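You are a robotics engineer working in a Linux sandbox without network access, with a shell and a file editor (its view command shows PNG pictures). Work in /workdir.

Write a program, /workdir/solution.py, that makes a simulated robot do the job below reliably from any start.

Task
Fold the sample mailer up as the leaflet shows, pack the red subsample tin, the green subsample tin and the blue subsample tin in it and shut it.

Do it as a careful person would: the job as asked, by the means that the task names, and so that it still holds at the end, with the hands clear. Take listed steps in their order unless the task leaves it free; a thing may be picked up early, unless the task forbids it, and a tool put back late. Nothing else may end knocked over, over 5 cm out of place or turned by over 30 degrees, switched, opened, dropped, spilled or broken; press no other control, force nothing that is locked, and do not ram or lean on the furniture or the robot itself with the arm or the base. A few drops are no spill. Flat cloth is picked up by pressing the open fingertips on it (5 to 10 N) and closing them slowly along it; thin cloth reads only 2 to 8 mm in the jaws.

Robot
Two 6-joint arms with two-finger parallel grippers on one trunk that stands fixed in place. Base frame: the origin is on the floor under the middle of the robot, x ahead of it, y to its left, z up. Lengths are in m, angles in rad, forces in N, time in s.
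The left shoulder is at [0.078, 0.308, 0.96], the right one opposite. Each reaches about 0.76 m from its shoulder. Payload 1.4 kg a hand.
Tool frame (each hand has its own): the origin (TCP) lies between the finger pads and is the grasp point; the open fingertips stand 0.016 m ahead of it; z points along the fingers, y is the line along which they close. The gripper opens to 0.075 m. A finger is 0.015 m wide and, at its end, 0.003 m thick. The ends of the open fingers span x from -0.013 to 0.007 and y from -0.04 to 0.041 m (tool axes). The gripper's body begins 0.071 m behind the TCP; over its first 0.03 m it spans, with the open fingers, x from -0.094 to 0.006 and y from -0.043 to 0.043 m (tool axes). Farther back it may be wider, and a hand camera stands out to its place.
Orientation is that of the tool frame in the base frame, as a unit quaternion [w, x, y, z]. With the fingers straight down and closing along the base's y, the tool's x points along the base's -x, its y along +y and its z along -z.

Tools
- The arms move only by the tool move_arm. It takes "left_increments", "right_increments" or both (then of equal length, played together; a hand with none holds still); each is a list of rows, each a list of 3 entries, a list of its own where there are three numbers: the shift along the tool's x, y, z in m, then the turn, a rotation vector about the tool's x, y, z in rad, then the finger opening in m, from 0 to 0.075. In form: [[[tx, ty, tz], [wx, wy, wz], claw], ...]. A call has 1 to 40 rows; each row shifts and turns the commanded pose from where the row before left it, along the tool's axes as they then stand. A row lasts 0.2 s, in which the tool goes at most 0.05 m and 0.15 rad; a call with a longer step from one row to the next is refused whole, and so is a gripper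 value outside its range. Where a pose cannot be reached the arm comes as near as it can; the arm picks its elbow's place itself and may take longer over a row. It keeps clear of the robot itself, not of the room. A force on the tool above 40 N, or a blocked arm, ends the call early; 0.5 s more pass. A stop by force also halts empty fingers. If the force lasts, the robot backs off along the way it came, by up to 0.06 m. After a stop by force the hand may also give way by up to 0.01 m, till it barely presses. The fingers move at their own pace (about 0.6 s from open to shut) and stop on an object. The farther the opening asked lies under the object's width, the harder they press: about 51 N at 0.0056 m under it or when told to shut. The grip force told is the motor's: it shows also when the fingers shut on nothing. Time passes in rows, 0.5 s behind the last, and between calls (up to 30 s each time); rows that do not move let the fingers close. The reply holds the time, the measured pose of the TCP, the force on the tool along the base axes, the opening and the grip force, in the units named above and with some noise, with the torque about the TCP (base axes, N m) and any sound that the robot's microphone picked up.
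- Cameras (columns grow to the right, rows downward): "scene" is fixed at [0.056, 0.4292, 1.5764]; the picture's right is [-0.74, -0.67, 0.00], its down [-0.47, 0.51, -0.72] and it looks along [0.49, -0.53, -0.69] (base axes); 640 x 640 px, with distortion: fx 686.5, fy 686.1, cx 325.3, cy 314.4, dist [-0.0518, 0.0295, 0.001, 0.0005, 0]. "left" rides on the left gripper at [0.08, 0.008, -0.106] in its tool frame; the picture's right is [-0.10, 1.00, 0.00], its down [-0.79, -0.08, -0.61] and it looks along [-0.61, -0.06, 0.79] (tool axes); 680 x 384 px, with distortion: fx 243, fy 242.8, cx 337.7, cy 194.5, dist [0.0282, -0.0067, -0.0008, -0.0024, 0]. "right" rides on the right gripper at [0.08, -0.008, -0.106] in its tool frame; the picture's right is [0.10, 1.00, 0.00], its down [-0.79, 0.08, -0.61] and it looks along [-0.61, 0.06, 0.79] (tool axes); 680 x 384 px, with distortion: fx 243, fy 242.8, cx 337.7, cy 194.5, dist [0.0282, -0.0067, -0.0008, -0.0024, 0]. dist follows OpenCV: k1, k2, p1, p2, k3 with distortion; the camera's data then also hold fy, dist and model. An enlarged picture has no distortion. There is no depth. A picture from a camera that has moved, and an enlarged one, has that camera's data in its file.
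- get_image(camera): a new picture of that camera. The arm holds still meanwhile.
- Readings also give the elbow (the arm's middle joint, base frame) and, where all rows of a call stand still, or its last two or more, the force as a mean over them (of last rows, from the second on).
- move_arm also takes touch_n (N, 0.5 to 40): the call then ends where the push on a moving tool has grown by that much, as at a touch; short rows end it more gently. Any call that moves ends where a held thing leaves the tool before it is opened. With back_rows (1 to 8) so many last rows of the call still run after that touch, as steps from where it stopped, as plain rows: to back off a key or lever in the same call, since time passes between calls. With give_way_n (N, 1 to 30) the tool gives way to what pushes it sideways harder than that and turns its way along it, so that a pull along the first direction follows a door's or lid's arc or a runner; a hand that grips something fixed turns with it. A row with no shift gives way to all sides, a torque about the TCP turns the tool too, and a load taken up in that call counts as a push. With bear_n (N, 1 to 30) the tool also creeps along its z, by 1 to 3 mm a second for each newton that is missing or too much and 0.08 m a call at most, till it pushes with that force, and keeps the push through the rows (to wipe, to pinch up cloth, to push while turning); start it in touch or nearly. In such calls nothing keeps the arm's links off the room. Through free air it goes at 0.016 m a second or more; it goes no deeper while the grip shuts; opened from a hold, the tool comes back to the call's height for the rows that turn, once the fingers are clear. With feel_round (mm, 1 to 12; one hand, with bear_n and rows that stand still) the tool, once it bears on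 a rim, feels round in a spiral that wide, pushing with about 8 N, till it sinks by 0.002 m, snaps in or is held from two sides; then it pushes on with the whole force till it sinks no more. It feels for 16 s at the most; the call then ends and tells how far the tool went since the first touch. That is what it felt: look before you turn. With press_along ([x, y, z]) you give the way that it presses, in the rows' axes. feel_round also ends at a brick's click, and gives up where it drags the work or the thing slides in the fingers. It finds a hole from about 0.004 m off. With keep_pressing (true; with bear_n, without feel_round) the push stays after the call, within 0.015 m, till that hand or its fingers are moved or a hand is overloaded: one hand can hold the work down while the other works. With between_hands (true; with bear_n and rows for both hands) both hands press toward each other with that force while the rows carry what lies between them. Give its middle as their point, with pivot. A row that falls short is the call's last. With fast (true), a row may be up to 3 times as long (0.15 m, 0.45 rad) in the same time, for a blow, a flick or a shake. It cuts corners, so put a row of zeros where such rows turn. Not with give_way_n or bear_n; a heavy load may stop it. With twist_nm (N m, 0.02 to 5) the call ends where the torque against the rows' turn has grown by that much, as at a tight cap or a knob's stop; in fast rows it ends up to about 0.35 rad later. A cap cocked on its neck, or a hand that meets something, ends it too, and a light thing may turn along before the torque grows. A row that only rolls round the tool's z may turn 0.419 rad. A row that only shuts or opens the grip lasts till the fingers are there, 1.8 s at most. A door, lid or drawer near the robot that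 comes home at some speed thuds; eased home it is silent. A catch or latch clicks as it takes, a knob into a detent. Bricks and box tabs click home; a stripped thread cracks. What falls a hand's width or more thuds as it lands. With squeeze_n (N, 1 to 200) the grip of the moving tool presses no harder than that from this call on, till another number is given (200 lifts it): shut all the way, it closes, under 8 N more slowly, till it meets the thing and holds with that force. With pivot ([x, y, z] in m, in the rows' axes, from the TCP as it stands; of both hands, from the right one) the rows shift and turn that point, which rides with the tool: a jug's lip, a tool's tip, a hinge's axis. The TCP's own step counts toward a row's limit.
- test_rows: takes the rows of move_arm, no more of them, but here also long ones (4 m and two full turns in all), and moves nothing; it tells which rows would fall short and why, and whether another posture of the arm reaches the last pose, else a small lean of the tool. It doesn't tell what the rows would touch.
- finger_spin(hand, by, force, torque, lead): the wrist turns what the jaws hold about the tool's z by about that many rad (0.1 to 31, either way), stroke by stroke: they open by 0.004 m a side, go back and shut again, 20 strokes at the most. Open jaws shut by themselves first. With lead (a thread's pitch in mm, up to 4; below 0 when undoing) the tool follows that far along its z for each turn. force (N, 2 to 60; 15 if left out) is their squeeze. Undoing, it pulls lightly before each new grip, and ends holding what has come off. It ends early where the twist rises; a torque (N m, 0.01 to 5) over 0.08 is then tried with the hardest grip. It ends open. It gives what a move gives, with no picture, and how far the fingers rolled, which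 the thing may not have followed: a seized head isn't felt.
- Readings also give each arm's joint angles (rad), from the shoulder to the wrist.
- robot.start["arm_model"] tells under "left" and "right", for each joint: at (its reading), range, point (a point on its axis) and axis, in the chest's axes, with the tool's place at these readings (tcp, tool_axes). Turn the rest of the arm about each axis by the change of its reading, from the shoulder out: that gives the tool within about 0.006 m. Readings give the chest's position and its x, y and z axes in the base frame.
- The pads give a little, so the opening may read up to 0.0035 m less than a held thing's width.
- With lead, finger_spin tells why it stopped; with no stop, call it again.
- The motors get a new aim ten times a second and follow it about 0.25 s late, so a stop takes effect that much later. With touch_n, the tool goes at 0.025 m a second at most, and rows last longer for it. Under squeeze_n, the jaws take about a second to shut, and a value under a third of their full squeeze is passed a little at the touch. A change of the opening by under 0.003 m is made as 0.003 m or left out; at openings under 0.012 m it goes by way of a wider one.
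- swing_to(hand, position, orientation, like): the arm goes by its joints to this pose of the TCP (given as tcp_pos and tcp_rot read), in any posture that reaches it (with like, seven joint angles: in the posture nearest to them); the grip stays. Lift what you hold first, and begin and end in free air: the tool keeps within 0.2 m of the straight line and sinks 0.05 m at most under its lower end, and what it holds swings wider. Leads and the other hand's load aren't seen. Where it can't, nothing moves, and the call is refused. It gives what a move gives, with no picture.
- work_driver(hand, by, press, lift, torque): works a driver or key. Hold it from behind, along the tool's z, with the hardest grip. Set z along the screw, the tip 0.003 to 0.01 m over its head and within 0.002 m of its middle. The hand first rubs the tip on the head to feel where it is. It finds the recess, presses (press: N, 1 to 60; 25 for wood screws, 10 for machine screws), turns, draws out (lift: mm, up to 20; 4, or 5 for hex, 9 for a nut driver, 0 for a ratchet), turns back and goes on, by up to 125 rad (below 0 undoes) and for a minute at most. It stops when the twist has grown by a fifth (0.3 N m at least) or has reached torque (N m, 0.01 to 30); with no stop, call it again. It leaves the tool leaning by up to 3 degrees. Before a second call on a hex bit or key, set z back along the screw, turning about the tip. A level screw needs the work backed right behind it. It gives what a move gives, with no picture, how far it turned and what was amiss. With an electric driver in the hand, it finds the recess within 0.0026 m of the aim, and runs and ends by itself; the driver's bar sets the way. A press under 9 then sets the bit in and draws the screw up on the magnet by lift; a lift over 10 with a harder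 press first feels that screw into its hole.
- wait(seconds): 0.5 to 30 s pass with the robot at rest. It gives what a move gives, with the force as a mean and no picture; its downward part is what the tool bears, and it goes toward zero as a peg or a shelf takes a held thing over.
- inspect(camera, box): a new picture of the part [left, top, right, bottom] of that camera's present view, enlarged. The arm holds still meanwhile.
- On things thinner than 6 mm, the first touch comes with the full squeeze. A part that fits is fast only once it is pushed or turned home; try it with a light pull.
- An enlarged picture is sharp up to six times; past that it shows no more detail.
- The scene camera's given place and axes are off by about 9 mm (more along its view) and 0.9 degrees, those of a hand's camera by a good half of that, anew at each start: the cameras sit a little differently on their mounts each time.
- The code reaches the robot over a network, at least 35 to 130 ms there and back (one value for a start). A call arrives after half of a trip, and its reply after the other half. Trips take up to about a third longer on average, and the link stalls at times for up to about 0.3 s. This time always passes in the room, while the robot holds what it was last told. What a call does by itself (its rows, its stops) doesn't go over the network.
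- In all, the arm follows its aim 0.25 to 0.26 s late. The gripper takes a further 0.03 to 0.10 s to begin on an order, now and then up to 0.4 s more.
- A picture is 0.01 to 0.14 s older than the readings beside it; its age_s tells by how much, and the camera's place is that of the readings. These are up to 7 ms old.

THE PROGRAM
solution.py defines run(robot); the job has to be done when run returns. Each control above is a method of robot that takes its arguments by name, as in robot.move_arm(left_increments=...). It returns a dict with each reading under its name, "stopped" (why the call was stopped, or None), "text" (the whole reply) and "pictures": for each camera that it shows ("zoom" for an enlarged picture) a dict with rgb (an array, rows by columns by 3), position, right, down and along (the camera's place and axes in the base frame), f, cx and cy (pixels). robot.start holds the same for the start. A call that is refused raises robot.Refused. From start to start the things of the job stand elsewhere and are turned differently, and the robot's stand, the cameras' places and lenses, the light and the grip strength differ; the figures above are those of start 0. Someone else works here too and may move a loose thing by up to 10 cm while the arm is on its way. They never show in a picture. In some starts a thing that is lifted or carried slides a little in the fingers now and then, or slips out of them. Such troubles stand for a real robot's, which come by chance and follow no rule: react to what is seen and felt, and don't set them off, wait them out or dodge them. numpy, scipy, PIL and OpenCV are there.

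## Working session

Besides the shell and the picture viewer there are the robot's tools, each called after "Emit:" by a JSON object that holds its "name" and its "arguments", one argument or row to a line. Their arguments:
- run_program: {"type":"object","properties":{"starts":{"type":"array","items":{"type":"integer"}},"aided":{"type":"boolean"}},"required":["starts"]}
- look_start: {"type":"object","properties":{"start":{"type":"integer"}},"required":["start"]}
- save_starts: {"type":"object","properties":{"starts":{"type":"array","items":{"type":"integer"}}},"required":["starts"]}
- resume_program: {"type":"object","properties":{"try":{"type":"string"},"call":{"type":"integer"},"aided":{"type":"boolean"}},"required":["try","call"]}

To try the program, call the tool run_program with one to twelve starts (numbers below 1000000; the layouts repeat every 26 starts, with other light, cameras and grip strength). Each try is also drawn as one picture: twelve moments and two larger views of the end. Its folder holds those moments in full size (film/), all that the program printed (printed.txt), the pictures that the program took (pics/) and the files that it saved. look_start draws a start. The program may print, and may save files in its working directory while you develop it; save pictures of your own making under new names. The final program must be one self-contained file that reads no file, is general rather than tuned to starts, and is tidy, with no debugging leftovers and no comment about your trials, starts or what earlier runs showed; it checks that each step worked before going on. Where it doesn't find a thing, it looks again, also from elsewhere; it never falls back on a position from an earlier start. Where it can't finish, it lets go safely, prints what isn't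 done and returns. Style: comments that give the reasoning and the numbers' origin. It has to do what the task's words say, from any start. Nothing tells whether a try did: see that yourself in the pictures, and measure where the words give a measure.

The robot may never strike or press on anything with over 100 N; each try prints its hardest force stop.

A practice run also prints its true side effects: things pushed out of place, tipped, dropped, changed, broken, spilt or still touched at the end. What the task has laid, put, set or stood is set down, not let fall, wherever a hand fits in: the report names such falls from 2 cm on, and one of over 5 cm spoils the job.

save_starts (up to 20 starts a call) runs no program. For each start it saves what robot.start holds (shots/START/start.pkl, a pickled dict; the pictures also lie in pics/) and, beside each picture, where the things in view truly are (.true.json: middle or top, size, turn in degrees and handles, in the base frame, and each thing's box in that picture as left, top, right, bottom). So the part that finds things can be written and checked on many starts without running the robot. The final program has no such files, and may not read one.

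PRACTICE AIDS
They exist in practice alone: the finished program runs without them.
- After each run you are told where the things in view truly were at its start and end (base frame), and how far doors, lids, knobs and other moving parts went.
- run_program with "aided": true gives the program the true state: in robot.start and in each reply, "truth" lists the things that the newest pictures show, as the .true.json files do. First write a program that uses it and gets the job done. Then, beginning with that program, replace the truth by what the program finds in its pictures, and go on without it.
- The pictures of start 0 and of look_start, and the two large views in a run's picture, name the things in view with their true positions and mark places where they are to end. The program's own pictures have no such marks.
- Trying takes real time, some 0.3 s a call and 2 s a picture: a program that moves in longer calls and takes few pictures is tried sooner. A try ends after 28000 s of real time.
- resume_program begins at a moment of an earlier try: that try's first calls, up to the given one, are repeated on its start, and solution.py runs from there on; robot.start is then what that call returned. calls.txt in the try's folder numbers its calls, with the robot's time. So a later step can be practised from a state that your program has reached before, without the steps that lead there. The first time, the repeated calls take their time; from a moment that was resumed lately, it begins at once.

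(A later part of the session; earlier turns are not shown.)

```bash
cd /workdir && cat src/c_mailer.py src/dev.py e.py mock.py
```

```text
# ---------------------------------------------------------------- the mailer

def mirrored(half):
    return half + [(-u, v) for u, v in reversed(half)]


EAR = [(90, 54.5), (132.5, 54.5), (136.7, 58.5), (136.7, 91.5), (112.5, 105.7), (90, 107.3)]

# The blank as measured flat (mm): u runs along the front wall, v toward the lid.
# Each panel: its parent, the way it extends from its crease, the crease's place that way, its outline.
PANELS = {
    "base": (None, (0, 0), 0, mirrored([(93.2, -51.5), (93.2, 51.5)])),
    "front": ("base", (0, -1), 51.5, mirrored([(90, -109.3), (90, -51.5)])),
    "back": ("base", (0, 1), 51.5, mirrored([(90, 51.5), (90, 109.4)])),
    "lid": ("back", (0, 1), 109.4, mirrored([(81.7, 109.4), (81.7, 209.2)])),
    "tuck": ("lid", (0, 1), 209.2, mirrored([(76.7, 209.2), (76.7, 238), (73.8, 249), (65.7, 257), (55, 260)])),
}
for _hand, _side in (("right", 1), ("left", -1)):
    for _name, _parent, _crease, _outline in (
            ("front ear", "front", 90, [(u, -v) for u, v in reversed(EAR)]),
            ("back ear", "back", 90, EAR),
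            ("outer", "base", 93.2, [(93.2, -51.5), (101, -52.7), (151.3, -52.7), (151.3, 52.7), (101, 52.7), (93.2, 51.5)]),
            ("top", f"{_hand} outer", 151.3, [(151.3, -48.5), (158, -48.3), (158, 48.3), (151.3, 48.5)]),
            ("inner", f"{_hand} top", 158, [(158, -48.3), (213.7, -46), (213.7, 46), (158, 48.3)]),
            ("wing", "lid", 81.7, [(81.7, 111.5), (92, 114), (106.4, 123.6), (115.4, 132.1), (130.2, 154.2),
                                   (130.2, 185.7), (81.7, 202)])):
        PANELS[f"{_hand} {_name}"] = (_parent, (_side, 0), _crease, [(_side * u, v) for u, v in _outline[::_side]])


def within(outline, points, margin=0.0):
    """Which points (mm) lie in a convex, anticlockwise outline, at least margin from its edge."""
    corners = np.array(outline, float)
    along = unit(np.roll(corners, -1, 0) - corners)
    offset = points[..., None, :2] - corners
    return (along[:, 0] * offset[..., 1] - along[:, 1] * offset[..., 0]).min(-1) > margin


class Mailer:
    """The mailer's pose on the table and the angle of each crease (degrees, 0 is flat)."""

    def __init__(self, centre, yaw, angles=()):
        self.centre, self.yaw = np.array(centre, float), yaw
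        self.angles = {**dict.fromkeys(PANELS, 0.0), **dict(angles)}
        self.axes = rot("z", yaw)
        self.frames = {}

    def folded(self, angles):
        return Mailer(self.centre, self.yaw, {**self.angles, **angles})

    def at(self, u, v, z):
        """A point given in mm from the middle of the base, z from the table."""
        return self.centre + self.axes @ [u, v, z] / 1000

    def frame(self, name):
        """Axes and origin that take a panel's flat coordinates to where it now is."""
        if name not in self.frames:
            parent, way, crease, _ = PANELS[name]
            if parent is None:
                self.frames[name] = self.axes, self.centre + UP * CARD / 2
            else:
                axes, origin = self.frame(parent)
                way = np.array([*way, 0.0])
                fold = rot(np.cross(way, UP), self.angles[name])
                self.frames[name] = axes @ fold, origin + axes @ (way - fold @ way) * crease / 1000
        return self.frames[name]

    def on(self, name, u, v, z=0.0):
        """A point of a panel; z (mm) counts from the card's middle toward the box's inside."""
        axes, origin = self.frame(name)
        return origin + axes @ [u, v, z] / 1000

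    def flat(self, name, points):
        """Points in a panel's flat coordinates (mm)."""
        axes, origin = self.frame(name)
        return (points - origin) @ axes * 1000

    def hand(self, spin=0, lean_u=0, lean_v=0):
        """Tool axes. Unspun, the camera is toward the front wall and the jaws close along u;
        spun by 90 it is toward +u. The hand's body then leans toward +u and toward +v."""
        return self.axes @ rot("x", -lean_v) @ rot("y", lean_u) @ rot("z", spin + 90) @ DOWN


def finger_edges(opening=0.0, length=50):
    """Points on the outer edges of both fingers, from the point between the tips, in tool axes (m)."""
    back = np.arange(0, length + 1, 1.0)
    thick = np.interp(back, (0, 20, 40, 55), (2.5, 7, 12.5, 22)) + opening * 500
    wide = np.interp(back, (0, 40, 60), (-6, -40, -94))
    return np.concatenate([np.c_[x + 0 * back, side * thick, -back] for x in (6, wide) for side in (1, -1)]) / 1000


def touching(mailer, name, u, v, axes, force=0.0, drag=(0, 0), also=()):
    """The aim at which shut fingers, their tip behind (u, v), just bear on a panel's outer face."""
    frame = mailer.frame(name)[0]
    tip = mailer.on(name, u, v)
    points = mailer.flat(name, tip + finger_edges() @ axes.T)
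    over = np.any([within(PANELS[panel][3], points) for panel in (name, *also)], 0)
    return Aim(tip - frame[:, 2] * (points[over, 2].max() / 1000 + CARD / 2), axes, 0.0, frame @ [*drag, force])


import pickle, json, os
ANCHOR = True
def log(*a):
    with open('log.txt','a') as f: print(*a,file=f)
def things(rep): return rep['truth'] if isinstance(rep['truth'], list) else rep['truth']['things']
def truth_mailer(rep):
    T={t['name']:t for t in things(rep)}
    if 'sample mailer' not in T: return None
    t=T['sample mailer']; c=np.array(t['centre']); yaw=t['yaw']
    ys=[]
    for n,x in T.items():
        if n.endswith(('outer wall','front wall','back wall')):
            a=x['axis']; ys.append(math.degrees(math.atan2(a[1],a[0])))
    if ys: yaw=yaw+np.clip(np.mean([(y-yaw+45)%90-45 for y in ys]),-.5,.5)
    c[2]=TABLE
    return c,yaw
def angles(rep):
    o = []
    for t in things(rep):
        if t['name'] == 'sample mailer': o.insert(0, f"M{np.round(np.array(t['centre'])*1000).astype(int).tolist()} {t['yaw']:.0f} t{t.get('tilt')}")
        elif 'now' in t and abs(t['now']) > 1.5: o.append(''.join(w[0] for w in t['name'].split()[2:]) + f"={t['now']:.0f}")
    return ' '.join(o[:1]+sorted(o[1:]))
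class Counter:
    def __init__(s,robot,n=0): s._r=robot; s.n=n; s.start=robot.start; s.Refused=robot.Refused
    def __getattr__(s,name):
        f=getattr(s._r,name)
        def call(**kw):
            s.n+=1; s.last=f(**kw); return s.last
        return call
def resume(robot,run,tag):
    import glob
    d=pickle.load(open(glob.glob(f'/workdir/runs/{run}*/state_{tag}.pkl')[0],'rb'))
    s=Exp.__new__(Exp); s.robot=Counter(robot,d['calls']); s.g=Rig.__new__(Rig); s.g.robot=s.robot; s.g.arms={}
    for h,v in d['arms'].items():
        A=s.g.arms[h]=Arm.__new__(Arm); A.extra=np.zeros(6); vars(A).update(v); A.aim=Aim(**v['aim'])
    s.scene=View(d['scene']); s.frame(d['c'],d['yaw']); s.n=d['n']; s.ang=d['ang']
    if type(robot).__name__=='Mock': robot.adopt(s.g.arms,s.n)
    return s
class Exp:
    def save(s,tag):
        log('SAVE',tag,s.robot.n)
        pickle.dump(dict(calls=s.robot.n,arms={h:{**vars(A),'aim':vars(A.aim)} for h,A in s.g.arms.items()},scene=s.scene.picture,c=s.c,yaw=s.yaw,n=s.n,ang=getattr(s,'ang',{})),open(f'state_{tag}.pkl','wb'))
    def __init__(s, robot, n=None):
        robot=Counter(robot); s.robot=robot; s.g=Rig(robot); s.scene=View(robot.start['pictures']['scene']); s.frame(*truth_mailer(robot.start))
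        key={(415,-36):14,(401,-128):2,(466,-72):3,(427,-42):15,(371,-73):4}
        if n is None: n=key.get(tuple(np.round(s.c[:2]*1000).astype(int).tolist()))
        s.n=n; f=f'/workdir/cal/{n}.pkl'; log('start',n,os.path.exists(f))
        if n is not None and os.path.exists(f):
            for h,c in pickle.load(open(f,'rb')).items():
                A=s.g.arms[h]; A.cal=c; A.read(robot.start); A.rest_here(A.width)
    def calibrate(s):
        g=s.g; batch=dict(centre=s.c.copy(),yaw=s.yaw,sights=[])
        g.travel({h:s.home(h) for h in HANDS})
        for h in HANDS:
            A=g.arms[h]
            for aim in calibration_aims(A,s.W(0,40,0),10,[],0.06):
                g.travel({h:aim},hold=1); measure_against_blank(Sight(s.robot,A),batch)
            g.travel({h:s.home(h)})
        calibrate(g.arms,[batch]); log('miss',np.round([x.miss for x in batch['sights']],1))
        for h in HANDS: log(h,np.round(g.arms[h].cal*np.r_[[57.3]*6,[1e3]*3,[57.3]*3,[1e3]*3,[57.3]*3],1).tolist())
        pickle.dump({h:g.arms[h].cal for h in HANDS},open('cal.pkl','wb'))
    def home(s,h): return Aim([0.32,-0.36*s.g.arms[h].side,0.92],DOWN,0.0)
    def frame(s, c, yaw):
        s.c=np.array(c,float); s.yaw=yaw; s.M=rot('z',yaw); s.RD=rot('z',yaw+90)@DOWN
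    def W(s,u,v,z): return s.c + s.M@np.array([u,v,z])/1000
    def T(s,u,v,z,yaw=0,tu=0,tv=0,w=0.0,F=(0,0,0),f=0,wc=None,low=False):
        """tip at u,v,z; yaw about vertical; then lean: body towards +u by tu, towards +v by tv"""
        R=rot(s.M[:,0],-tv)@rot(s.M[:,1],tu)@rot('z',yaw)@s.RD
        if low: z+=6*abs(R[2,0])+(max(0,-2.5*f*R[2,1]) if f else 2.5*abs(R[2,1]))
        return Aim(s.W(u,v,z)-f*w/2000*R[:,1],R,(w if wc is None else wc)/1000,s.M@np.array(F,float))
    def move(s,L=None,R=None,**kw): return s.g.move({h:p for h,p in (('left',L),('right',R)) if p is not None},**kw)
    def travel(s,L=None,R=None,**kw): return s.g.travel({h:p for h,p in (('left',L),('right',R)) if p is not None},**kw)
    def show(s, tag='', hands='lr'):
        f = lambda a, n=1: ' '.join(f'{x:.{n}f}' for x in a)
        o=tag
        for h in HANDS:
            if h[0] not in hands: continue
            a = s.g.arms[h]
            o+=f" | {h[0]} e[{f((a.tip-a.aim.tip)@s.M*1000,0)}] w{a.width*1000:.1f} g{a.grip:.0f} F[{f(a.force@s.M,0)}] P[{f(a.effort(a.load)@s.M,1)}]"
        return o
    def zoom(s,P,size):
        pic=s.scene.picture; uv=s.scene.project(P)[0]; r=min(size/2*pic['f']/((P-s.scene.place)@s.scene.axes[:,2]),319)
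        u=min(max(uv[0],r),639-r); v=min(max(uv[1],r),639-r)
        return s.robot.inspect(camera='scene',box=[int(u-r),int(v-r),int(u-r)+int(2*r),int(v-r)+int(2*r)])
    def look(s,tag,hands='lr',P=(0,0,40),size=0.36,update=False):
        r=s.zoom(s.W(*P),size); log(s.show(tag,hands),'|',angles(r))
        s.ang={**getattr(s,'ang',{}),**({} if MOCK else {''.join(w[0] for w in t['name'].split()[2:]):t['now'] for t in things(r) if 'now' in t})}
        if update and not MOCK and truth_mailer(r): s.frame(*truth_mailer(r))
        return r
    def near(s,tag,hand='right',f=1,size=70,quiet=False):
        """hand camera zoom on finger f"""
        A=s.g.arms[hand]; p=np.array([0,f*A.width/2,0.0])-CAMERA_AT-A.cal[6:9]-[0,-0.008*A.side,0]
        right=unit(np.array([0.1*A.side,1,0])); along=unit(np.array([-0.61,0.06*A.side,0.79])); down=np.cross(along,right)
        u=338+243*(p@right)/(p@along); v=194+243*(p@down)/(p@along)
        r=s.robot.inspect(camera=hand,box=[int(u-size*0.885),int(v-size/2),int(u+size*0.885),int(v+size/2)])
        if not quiet: log(s.show(tag,hand[0]),'|',angles(r))
        return r
SHORT={'fw':'front','bw':'back','l':'lid','tf':'tuck'}
for _h in HANDS: SHORT.update({_h[0]+k:_h+' '+v for k,v in dict(fe='front ear',be='back ear',ow='outer',wt='top',iw='inner',lw='wing').items()})
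def hand_cloud(aim):
    w=aim.opening*500; P={}
    def box(x0,x1,y0,y1,b0,b1,d=5):
        g=np.array(np.meshgrid(*[np.linspace(a,b,max(2,int(abs(b-a)/d)+1)) for a,b in ((x0,x1),(y0,y1),(b0,b1))])).reshape(3,-1).T
        return g[np.isin(g[:,0],(x0,x1))|np.isin(g[:,1],(y0,y1))|np.isin(g[:,2],(b0,b1))]
    def fin(bs): return np.concatenate([box(np.interp(b,(0,40,60),(-6,-40,-94)),6,s*w,s*(w+np.interp(b,(0,20,40,55),(2.5,7,12.5,22))),b,b,4) for b in bs for s in (1,-1)])
    P['tip']=fin(range(0,28,3)); P['fing']=fin(range(30,56,3))
    P['body']=np.r_[box(-94,6,-43,43,60,100),box(-94,6,-w-27,w+27,55,70)]
    t=np.linspace(0,6.28,30); P['wrist']=np.concatenate([np.c_[-44+33*np.cos(t),33*np.sin(t),b+0*t] for b in range(100,230,6)])
    P['cam']=np.r_[box(-10,80,-12,12,132,140),box(72,104,-20,20,118,150)]
    return {k:aim.tip+(p*[1,1,-1])@aim.axes.T/1000 for k,p in P.items()}
def clearance(m,L=None,R=None,lim=6):
    from scipy.spatial import cKDTree
    o=[]; C={h:hand_cloud(a) for h,a in (('L',L),('R',R)) if a is not None}
    for h,c in C.items():
        for part,p in c.items():
            z=(p[:,2].min()-TABLE)*1000
            if z<lim and part!='tip': o.append(f'{h}.{part}/table {z:.0f}')
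            for name in PANELS:
                f=m.flat(name,p); cs=np.array(PANELS[name][3],float); al=unit(np.roll(cs,-1,0)-cs); off=f[:,None,:2]-cs
                d=np.maximum(0,-(al[:,0]*off[...,1]-al[:,1]*off[...,0]).min(1)); dist=np.hypot(d,np.maximum(0,abs(f[:,2])-1.4))
                if dist.min()<(lim if part!='tip' else 1):
                    near=d<1; pen=min(f[near,2].max(),-f[near,2].min()) if near.any() else -1
                    o.append(f'{h}.{part}/{name} '+(f'{dist.min():.0f}' if pen<0 else f'X{pen:.0f}'))
    if len(C)==2:
        T=cKDTree(np.concatenate(list(C['L'].values())))
        d=min((T.query(p)[0].min()*1000,k) for k,p in C['R'].items())
        if d[0]<25: o.append(f'LR {d[1]} {d[0]:.0f}')
    return ', '.join(o)
def model(s,**ang): return Mailer(s.c,s.yaw,{SHORT[k]:v for k,v in {**getattr(s,'ang',{}),**ang}.items()})
Exp.model=model
MOCK=os.getcwd().startswith('/tmp/mock')
def chk(tag,m,L=None,R=None):
    if MOCK: print('  ',tag,clearance(m,L,R))
def crack_front(x,start=-3):
    T=x.T; A=x.g.arms['right']
    def Q(tv,F=0,z=2.8,wc=None,w=62): return T(35,-43,z,90,0,tv,w,(0,0,-F),f=-1,wc=wc,low=True)
    x.travel(R=Q(start,0,50,w=75)); x.move(R=Q(start,0,12,w=75)); x.g.settle('right')
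    x.move(R=[Q(start,w=75),Q(start,20,w=75)],step=0.005)
    x.move(R=[Q(start,20,wc=0)],hold=5,squeeze_n=12); log(x.show('sq','r'))
    x.move(R=[Q(22,20,wc=0)],swing=0.05); x.look('crack','r')
    x.move(R=[Q(22,20,wc=75)],hold=3,squeeze_n=200); x.move(R=[Q(22,0,3,wc=75),Q(22,0,30,wc=75),Q(0,0,60,w=75)]); x.look('re','r',update=True)
def run(robot):
    x=Exp(robot); T=x.T; g=x.g
    crack_front(x,-18)
    if MOCK: x.ang={'fw':16}
    x.save('a')
    # crack the back crease by lifting the base
    m=x.model(); ax=m.hand(90,25,-25)
    H=lambda z,F=0:T(-50,82,z,-90,-30,0,36,(0,0,-F),low=True)
    def tilt(th):
        a=m.folded({'back':th}); R=rot(m.axes[:,0],-th); p=m.at(0,51.5,1.4)
        a.frames={'base':(R@m.axes,p+R@(m.at(0,0,1.4)-p))}; return a
    P=lambda th,F,r=50:touching(tilt(th),'front',50,-51.5-r,ax,F,(0,0.5*F))
    p0=T(50,-122,0,90,25,-25,low=True)
    x.travel(L=H(60),R=p0.but(tip=p0.tip+UP*0.05)); x.move(L=H(10),R=p0.but(tip=p0.tip+UP*0.008)); g.settle('left')
    x.move(L=[H(2.8),H(2.8,20)],R=p0,step=0.005)
    x.move(R=P(0,0),step=0.005); chk('0',tilt(0),H(2.8),P(0,0))
    g.follow('right',[P(t,1.5) for t in (4,10,18,28,38,48)],step=0.01); x.look('lift'); chk('48',tilt(48),H(2.8),P(48,0))
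    x.move(R=[P(t,0) for t in (38,28,18,8,0)]+[p0.but(tip=p0.tip+UP*0.004),p0.but(tip=p0.tip+UP*0.06)],step=0.02); x.look('down')
    x.move(L=[H(2.8),H(40)]); x.look('free',update=True)
    if MOCK: x.ang['bw']=18
    x.save('b')
    H=lambda z,F=0:T(-50,-28,z,-90,-25,-25,0,(0,0,-F),low=True)
    x.move(L=[H(50),H(10)]); x.move(L=[H(2.8),H(2.8,20)],step=0.005); x.look('held',update=True)
    m=x.model(); ax=m.hand(0,50,0)
    def W(th,F=1.3,u=112,r=112,ax=ax): return touching(m.folded({'back':th}),'right wing' if u>82 else 'lid' if r>58 else 'back',u,51.5+r,ax,F*112/r,also=('lid','right wing','back','right back ear'))
    th0=m.angles['back']; w0=W(th0,0); w0=w0.but(tip=np.r_[w0.tip[:2],max(w0.tip[2]-0.005,TABLE+0.006)]); out=w0.but(tip=w0.tip+m.axes[:,0]*0.03)
    x.travel(R=out.but(tip=out.tip+UP*0.08)); x.move(R=out); g.settle('right'); x.move(R=w0,step=0.01); x.look('under'); x.save('c')
    path=[(t,W(t)) for t in (30,45,60,75,90)]+[(100,W(100,u=100,r=100)),(110,W(110,u=75,r=75,ax=m.hand(30,45,0))),(120,W(120,u=55,r=50,ax=m.hand(70,35,5))),(128,W(128,u=45,r=48,ax=m.hand(90,25,10)))]
    for t,a in path:
        chk(t,m.folded({'back':t}),H(2.8),a); g.follow('right',[a],step=0.012)
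        if t in (60,90,110,128): x.look(f'{t}')
    x.save('d')
    x.move(L=[H(2.8),H(8),T(-110,-110,50,-90,-30,-25),T(-200,-110,80,-90,-30,-10)]); x.look('gone')
    for t in (136,143,150):
        g.follow('right',[W(t,1.3+(t-133)*0.2,u=45,r=48,ax=m.hand(90,25,10))],step=0.006,most=12,within=0.003); x.look(f'{t}')
    x.move(R=[W(t,0,u=45,r=48,ax=m.hand(90,25,20)) for t in (135,120,105)]+[T(60,110,60,90,35,20),T(200,110,80,90,35,0)],step=0.015); x.look('rest',update=True); x.save('e')
import sys,pickle,json,os,copy
src=open('solution.py').read(); os.makedirs('/tmp/mock',exist_ok=True); os.chdir('/tmp/mock'); G={}; exec(compile(src,'solution.py','exec'),G)
import numpy as np
from scipy.spatial.transform import Rotation as Rot
G['log']=(lambda *a:print(*a)) if len(sys.argv)>2 else (lambda *a:None)
class Mock:
    class Refused(Exception): pass
    def __init__(s,n):
        s.start=pickle.load(open(f'/workdir/shots/{n}/start.pkl','rb'))
        s.start['truth']=json.load(open(f'/workdir/shots/{n}/pics/000_scene.true.json'))['things']
        s.K={h:G['Arm'](s.start,h) for h in ('left','right')}; s.q={h:s.K[h].zero.copy() for h in s.K}; s.qc=copy.deepcopy(s.q)
        s.cmd={h:(np.array(s.start[h+'_tcp_pos']),s.K[h].read_pose[1]) for h in s.K}; s.rep=dict(s.start); s.n=0; s.t=0
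    def move_arm(s,**kw):
        s.n+=1; s.rep=dict(s.rep)
        for h in s.K:
            rows=kw.get(h+'_increments')
            if not rows: continue
            p,R=s.cmd[h]
            for t,w,g in rows:
                assert np.linalg.norm(t)<=0.05 and np.linalg.norm(w)<=0.15
                p=p+R@t; R=R@Rot.from_rotvec(w).as_matrix()
                s.qc[h]=s.K[h].solve(p,R,s.qc[h])[0]; c=s.qc[h]+G['SAG']; s.q[h]=np.clip(s.q[h],c-G['PLAY'],c+G['PLAY'])
            s.cmd[h]=(p,R); a,A=s.K[h].chain(s.q[h])[:2]
            s.rep[h+'_tcp_pos']=a.tolist(); s.rep[h+'_tcp_rot']=Rot.from_matrix(A).as_quat()[[3,0,1,2]].tolist(); s.rep[h+'_gripper_width']=g
            s.rep[h+'_joint angles']=np.insert(s.q[h],2,0).tolist(); n=len(rows)
        s.t+=n*0.2+0.6; s.rep['time']=s.t
        return s.rep
    def adopt(s,arms,n):
        s.__init__(n)
        for h,A in arms.items(): s.q[h]=A.q_read.copy(); s.qc[h]=A.q_read.copy(); s.cmd[h]=A.command; s.rep[h+'_tcp_pos']=A.read_pose[0]; s.rep[h+'_tcp_rot']=Rot.from_matrix(A.read_pose[1]).as_quat()[[3,0,1,2]].tolist(); s.rep[h+'_joint angles']=np.insert(A.q_read,2,0).tolist()
    def wait(s,seconds): return s.rep
    def inspect(s,camera,box): r=dict(s.start); r['pictures']={'zoom':s.start['pictures'][camera]}; return r
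    def get_image(s,camera): return s.start
for n in sys.argv[1].split(','):
    m=Mock(int(n))
    try: G['run'](m); print(n,'ok',m.n,round(m.t))
    except G['Trouble'] as e:
        import traceback; print(n,'call',m.n,e,[f.lineno-src[:src.index('def run(')].count('\n') for f in traceback.extract_tb(e.__traceback__) if f.name=='run'])
```

```bash
cd /workdir && cat src/b_cal.py; cat last.sh mk.sh mont.py near.py
```

```text
# ---------------------------------------------------------------- pictures

class View:
    """A picture with its camera's place and axes (columns: right, down, along)."""

    def __init__(self, picture):
        self.picture = picture
        self.rgb = cv2.GaussianBlur(picture["rgb"].astype(np.float32), (0, 0), 0.7)
        self.place = np.array(picture["position"], float)
        self.axes = Rotation.from_matrix(np.array([picture[k] for k in ("right", "down", "along")]).T).as_matrix()

    def project(self, points, place=None, axes=None):
        """Pixels of points, and whether the picture shows them."""
        pic = self.picture
        local = (points - (self.place if place is None else place)) @ (self.axes if axes is None else axes)
        ahead = local[..., 2] > 0.45 * np.linalg.norm(local, axis=-1)     # the lens model holds to 63 degrees
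        x, y = (local[..., i] / np.where(ahead, local[..., 2], 1) for i in (0, 1))
        k1, k2, p1, p2, k3 = pic.get("dist", (0, 0, 0, 0, 0))
        r2 = x * x + y * y
        gain = 1 + r2 * (k1 + r2 * (k2 + r2 * k3))
        x, y = x * gain + 2 * p1 * x * y + p2 * (r2 + 2 * x * x), y * gain + p1 * (r2 + 2 * y * y) + 2 * p2 * x * y
        pixels = np.stack([pic["cx"] + pic["f"] * x, pic["cy"] + pic.get("fy", pic["f"]) * y], -1)
        inside = ((pixels > 3) & (pixels < np.array(self.rgb.shape[1::-1]) - 4)).all(-1)
        return pixels, ahead & inside

    def sample(self, pixels):
        pixels = pixels.astype(np.float32)
        return cv2.remap(self.rgb, pixels[..., 0], pixels[..., 1], cv2.INTER_LINEAR, borderMode=cv2.BORDER_REPLICATE)


# Straight cut edges of the flat blank's right half (mm), card on their left hand.
FLAT_EDGES = [[(10.7, -109.3), (90, -109.3)],
              [(91, -107.3), (112.5, -105.7), (136.7, -91.5), (136.7, -58.5)],
              [(137, -52.7), (151.8, -52.7)], [(153, -48.5), (213.7, -46), (213.7, -10)],
              [(213.7, 10), (213.7, 46), (153, 48.5)], [(151.8, 52.7), (137, 52.7)],
              [(136.7, 58.5), (136.7, 91.5), (112.5, 105.7), (100, 106.6)],
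              [(106.4, 123.6), (115.4, 132.1), (130.2, 154.2), (130.2, 185.7), (83, 201.7)],
              [(76.7, 210), (76.7, 238)], [(55, 260), (0, 260)],
              [(84, -11), (84, 11)], [(88.7, 11), (88.7, -11)]]
CARD = 0.0028       # thickness of the card (m)


def edge_points(lines, spacing=4.0):
    """Points along polylines and their mirror images, with the outward normals (mm)."""
    points, normals = [], []
    for line in lines:
        for a, b in zip(np.array(line[:-1], float), np.array(line[1:], float)):
            length, along = np.linalg.norm(b - a), unit(b - a)
            count = max(1, int((length - 3) / spacing))
            for share in (np.arange(count) + 0.5) / count:
                points.append(a + along * (1.5 + share * (length - 3)))
                normals.append((along[1], -along[0]))
    return [np.r_[a, np.array(a) * [-1, 1]] for a in (points, normals)]


def locate_camera(view, centre, yaw, guess=None, reaches=(24, 16, 10, 6, 4, 3, 3)):
    """Correct a camera's pose until the flat blank's edges lie on those in its picture.

    Returns the shift and turn, their information matrix and the count of edge points that agree.
    """
    points, normals = edge_points(FLAT_EDGES)
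    frame = rot("z", yaw)
    points = np.c_[points / 1000, np.full(len(points), CARD)] @ frame.T + centre
    normals = np.c_[normals, np.zeros(len(normals))] @ frame.T
    x = np.zeros(6) if guess is None else guess.copy()
    prior = np.diag(np.r_[[0.02] * 3, [0.08] * 3] ** -2.0)

    def shown(where, x):
        return view.project(where, view.place + x[:3], turn(x[3:]) @ view.axes)

    for reach in reaches:
        # Where the cut face shows, the edge is as vague as that face is wide.
        sight = view.place + x[:3] - points
        face = np.clip((sight * normals).sum(1) / sight[:, 2], 0, 9)
        where = points - np.outer(face > 0, UP * CARD / 2)
        pixels, good = shown(where, x)
        tangent = unit(shown(where + 1e-4 * np.cross(UP, normals), x)[0] - pixels + 1e-12)
        across = tangent[:, ::-1] * [1, -1]
        scale = ((shown(where + 1e-3 * normals, x)[0] - pixels) * across).sum(1)
        across *= np.sign(scale)[:, None]
        offsets = np.arange(-reach - 2, reach + 2.01, 0.5)
        colour = view.sample(pixels[:, None] + offsets[:, None] * across[:, None])
        bright, brown = colour.sum(2), colour[..., 0] - colour[..., 2]
        hand = (bright < 150) & (brown < 0.07 * bright + 3)
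        hand = cv2.dilate(hand.astype(np.uint8), np.ones((1, 11))) > 0
        fall = (brown[:, :-4] - brown[:, 4:]) * ~hand[:, 2:-2] * (brown > 0.1 * bright)[:, :-4]
        fall = fall * np.exp(-0.5 * (offsets[2:-2] / (1.2 * reach)) ** 2)
        peak, each = fall[:, 1:-1].argmax(1) + 1, np.arange(len(fall))
        a, b, c = (fall[each, peak + i] for i in (-1, 0, 1))
        found = offsets[2:-2][peak] + 0.25 * (a - c) / np.minimum(a - 2 * b + c, -1e-6)
        good &= (b > 10) & (b >= a) & (b >= c)
        jacobian = np.stack([((shown(where, x + d)[0] - pixels) * across).sum(1) for d in np.eye(6) * 1e-5], 1) / 1e-5
        sigma = np.hypot(0.3, 0.7 * face * np.abs(scale))
        coarse, change = reach / 4 * (reach > 3), np.zeros(6)
        for _ in range(8):
            miss = found - jacobian @ change
            weight = 0.3 * good / (sigma ** 2 + coarse ** 2 / 2) / (1 + (miss / np.hypot(2 * sigma, coarse)) ** 2) ** 2
            information = jacobian.T @ (jacobian * weight[:, None])
            change = np.linalg.solve(information + prior, jacobian.T @ (weight * found) - prior @ x)
        x += change
    return x, information + prior, int((good & (np.abs(found - jacobian @ change) < 2.5 * sigma)).sum())


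class Sight:
    """A hand camera's picture with the state of its arm."""

    def __init__(self, robot, arm):
        self.arm, self.view = arm, View(robot.get_image(camera=arm.hand)["pictures"][arm.hand])
        self.q = arm.q_read + arm.bend(arm.q_read) - arm.cal[:6]
        tcp, axes = arm.read_pose
        self.mount = axes.T @ (self.view.place - tcp) - [0, 0, TIP], axes.T @ self.view.axes
        self.update()

    def update(self):
        """Put the view where the arm's present calibration says it was."""
        cal = self.arm.cal
        self.tip, axes = self.arm.place(self.q + cal[:6])
        self.view.place = self.tip + axes @ (self.mount[0] + cal[6:9])
        self.view.axes = axes @ turn(cal[9:12]) @ self.mount[1]


def calibration_slopes(arm, q, mount):
    """How the camera's pose, taken about the fingertips, changes with the 18 calibration values."""
    tcp, axes, jacobian, _ = arm.chain(q)
    slopes = np.zeros((6, 18))
    slopes[:, :6] = jacobian
    slopes[:3, :6] -= skew(TIP * axes[:, 2]) @ jacobian[3:]
    slopes[:3, 6:9] = slopes[3:, 9:12] = axes
    slopes[:3, 9:12] = skew(axes @ mount) @ axes
    slopes[:3, 12:15] = slopes[3:, 15:] = np.eye(3)
    slopes[:3, 15:] = -skew(tcp + TIP * axes[:, 2] - arm.foot)
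    return slopes


POSE_NOISE = np.r_[[0.0005] * 3, [0.0017] * 3]      # what the arm model leaves unexplained (m, rad)


def calibrate(arms, batches):
    """Fit both arms' calibration and the blank's poses to camera poses measured against the blank.

    Each batch is a dict of the blank's centre and yaw while it lay still, and the sights of it.
    """
    size = 36 + 3 * len(batches)
    prior = np.r_[CAL_SPREAD, CAL_SPREAD, [0.05, 0.05, 0.2] * len(batches)] ** -2.0
    if ANCHOR: prior[36:39] = 1e10
    for _ in range(6):
        normal = np.diag(prior)
        right_side = -prior * np.r_[arms["left"].cal, arms["right"].cal, np.zeros(size - 36)]
        for number, batch in enumerate(batches):
            frame = rot("z", batch["yaw"])
            for sight in batch["sights"]:
                sight.update()
                arm, lever = sight.arm, sight.tip - sight.view.place
                spin = rotvec(frame @ sight.seen[1] @ sight.view.axes.T)
                miss = np.r_[frame @ sight.seen[0] + batch["centre"] - sight.view.place + np.cross(spin, lever), spin]
                slopes = np.zeros((6, size))
                first = 18 * HANDS.index(arm.hand)
                slopes[:, first:first + 18] = calibration_slopes(arm, sight.q + arm.cal[:6], sight.mount[0])
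                first = 36 + 3 * number
                slopes[0, first] = slopes[1, first + 1] = slopes[5, first + 2] = -1
                slopes[:3, first + 2] = -np.cross(UP, sight.tip - batch["centre"])
                carry = np.block([[np.eye(3), -skew(lever)], [np.zeros((3, 3)), np.eye(3)]])
                weight = np.linalg.inv(carry @ sight.spread @ carry.T + np.diag(POSE_NOISE ** 2))
                sight.miss = math.sqrt(miss @ weight @ miss / 6)
                weight /= 1 + (sight.miss / 3) ** 2
                normal += slopes.T @ weight @ slopes
                right_side += slopes.T @ weight @ miss
        change = np.linalg.solve(normal, right_side)
        arms["left"].cal += change[:18]
        arms["right"].cal += change[18:36]
        for batch, (dx, dy, spin) in zip(batches, change[36:].reshape(-1, 3)):
            batch["centre"] = batch["centre"] + [dx, dy, 0]
            batch["yaw"] += math.degrees(spin)
    for arm in arms.values():
        arm.tip, arm.axes = arm.place(arm.q_read + arm.bend(arm.q_read))
        arm.aim = Aim(*arm.place(arm.q + arm.bend(arm.q)), arm.aim.opening)


def measure_against_blank(sight, batch):
    """Add a sight to the batch if the flat blank's outline is found in it."""
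    guesses = [np.zeros(6)] + [np.r_[0, 0, 0, 0.06 * axis] for axis in np.r_[np.eye(3), -np.eye(3)]]
    x, information, count = max((locate_camera(sight.view, batch["centre"], batch["yaw"], guess)
                                 for guess in guesses), key=lambda fit: fit[2])
    if count < 70:
        return False
    frame = rot("z", batch["yaw"])
    sight.seen = frame.T @ (sight.view.place + x[:3] - batch["centre"]), frame.T @ turn(x[3:]) @ sight.view.axes
    sight.spread = np.linalg.inv(information)
    batch["sights"].append(sight)
    return True


CAMERA_AT = np.array([0.08, 0, -0.122])     # the hand camera, from the fingertips, in tool axes (m)
CAMERA_LOOKS = np.array([-0.61, 0, 0.79])


def calibration_aims(arm, target, count, taken, lowest):
    """Poses that look at the target and between them tell most about the arm's calibration."""
    random = np.random.default_rng(len(taken))
    candidates = []
    for _ in range(600):
        axes = (rot("x", arm.side * random.uniform(-10, 45)) @ rot("y", random.uniform(-35, 25))
                @ rot("z", arm.side * random.uniform(-50, 120)) @ DOWN)
        looks = axes @ CAMERA_LOOKS
        if looks[2] > -0.5:
            continue
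        camera = target + np.r_[random.uniform(-0.09, 0.09, 2), 0] - looks * random.uniform(0.2, 0.36)
        aim = Aim(camera - axes @ CAMERA_AT, axes, 0.0)
        # Stay ahead of the robot's own shelf, above the tins and on this arm's side.
        if not (TABLE + lowest < aim.tip[2] < TABLE + lowest + 0.1 and camera[2] > TABLE + 0.1
                and camera[0] > 0.25 and aim.tip[0] > 0.25 and arm.side * aim.tip[1] < 0.08):
            continue
        try:
            q = arm.posture(aim, arm.q, 0.12)
        except OutOfReach:
            continue
        candidates.append((aim, q, calibration_slopes(arm, q, CAMERA_AT) / POSE_NOISE[:, None]))
        if len(candidates) == 60:
            break
    known = np.diag(CAL_SPREAD ** -2.0)
    for q in taken:
        slopes = calibration_slopes(arm, q, CAMERA_AT) / POSE_NOISE[:, None]
        known += slopes.T @ slopes
    chosen = []
    while candidates and len(chosen) < count:
        chosen.append(candidates.pop(int(np.argmax([np.linalg.slogdet(known + s.T @ s)[1] for _, _, s in candidates]))))
        known += chosen[-1][2].T @ chosen[-1][2]
    return [aim for aim, q, _ in sorted(chosen, key=lambda candidate: arm.side * -candidate[1][5])]
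n=$(ls -d runs/* | sort | tail -1 | cut -d_ -f1); for d in ${n}_*; do echo $d; cat $d/log.txt 2>/dev/null | cut -c1-${1:-250}; done
cat src/a_arm.py src/b_cal.py src/c_mailer.py src/dev.py e.py > solution.py
import sys,glob
from PIL import Image, ImageDraw
d=sorted(glob.glob('runs/*'))[-1]
pat=sys.argv[1] if len(sys.argv)>1 else '*zoom'
cols=int(sys.argv[2]) if len(sys.argv)>2 else 4
sz=int(sys.argv[3]) if len(sys.argv)>3 else 480
sl=eval('slice('+sys.argv[4]+')') if len(sys.argv)>4 else slice(None)
if len(sys.argv)>5: d=glob.glob('runs/'+sys.argv[5]+'*')[0]
f=sorted(sum([glob.glob(f'{d}/pics/{p}.png') for p in pat.split(',')],[]),key=lambda p:int(p.split('/')[-1].split('_')[0]))
f=[p for p in f if not p.split('/')[-1].startswith('000_')][sl]
ims=[Image.open(p) for p in f]
ims=[i.resize((sz,sz*i.size[1]//i.size[0]),Image.LANCZOS).point(lambda v:int(255*(v/255)**0.75)) for i in ims]
h=max(i.size[1] for i in ims)
W=Image.new('RGB',(cols*sz,h*((len(f)+cols-1)//cols)))
for i,(p,im) in enumerate(zip(f,ims)):
    ImageDraw.Draw(im).text((4,4),p.split('/')[-1],fill=(255,255,0))
    W.paste(im,((i%cols)*sz,(i//cols)*h))
W.save('v/m.png'); print(d,len(f))
import glob,sys
from PIL import Image
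d=sorted(glob.glob('runs/'+(sys.argv[3] if len(sys.argv)>3 else '')+'*'))[-1]
cols=int(sys.argv[1]); w=int(sys.argv[2]); h=w*384//680
f=[p for p in sorted(glob.glob(d+'/pics/*.png')) if Image.open(p).size[0]!=Image.open(p).size[1] and '/000_' not in p]
if len(sys.argv)>4: f=f[eval('slice('+sys.argv[4]+')')]
W=Image.new('RGB',(cols*w,h*((len(f)+cols-1)//cols)))
for i,p in enumerate(f): W.paste(Image.open(p).resize((w,h),Image.LANCZOS).point(lambda v:int(255*(v/255)**0.7)),(i%cols*w,i//cols*h))
W.save('v/m.png'); print(d,len(f))
```

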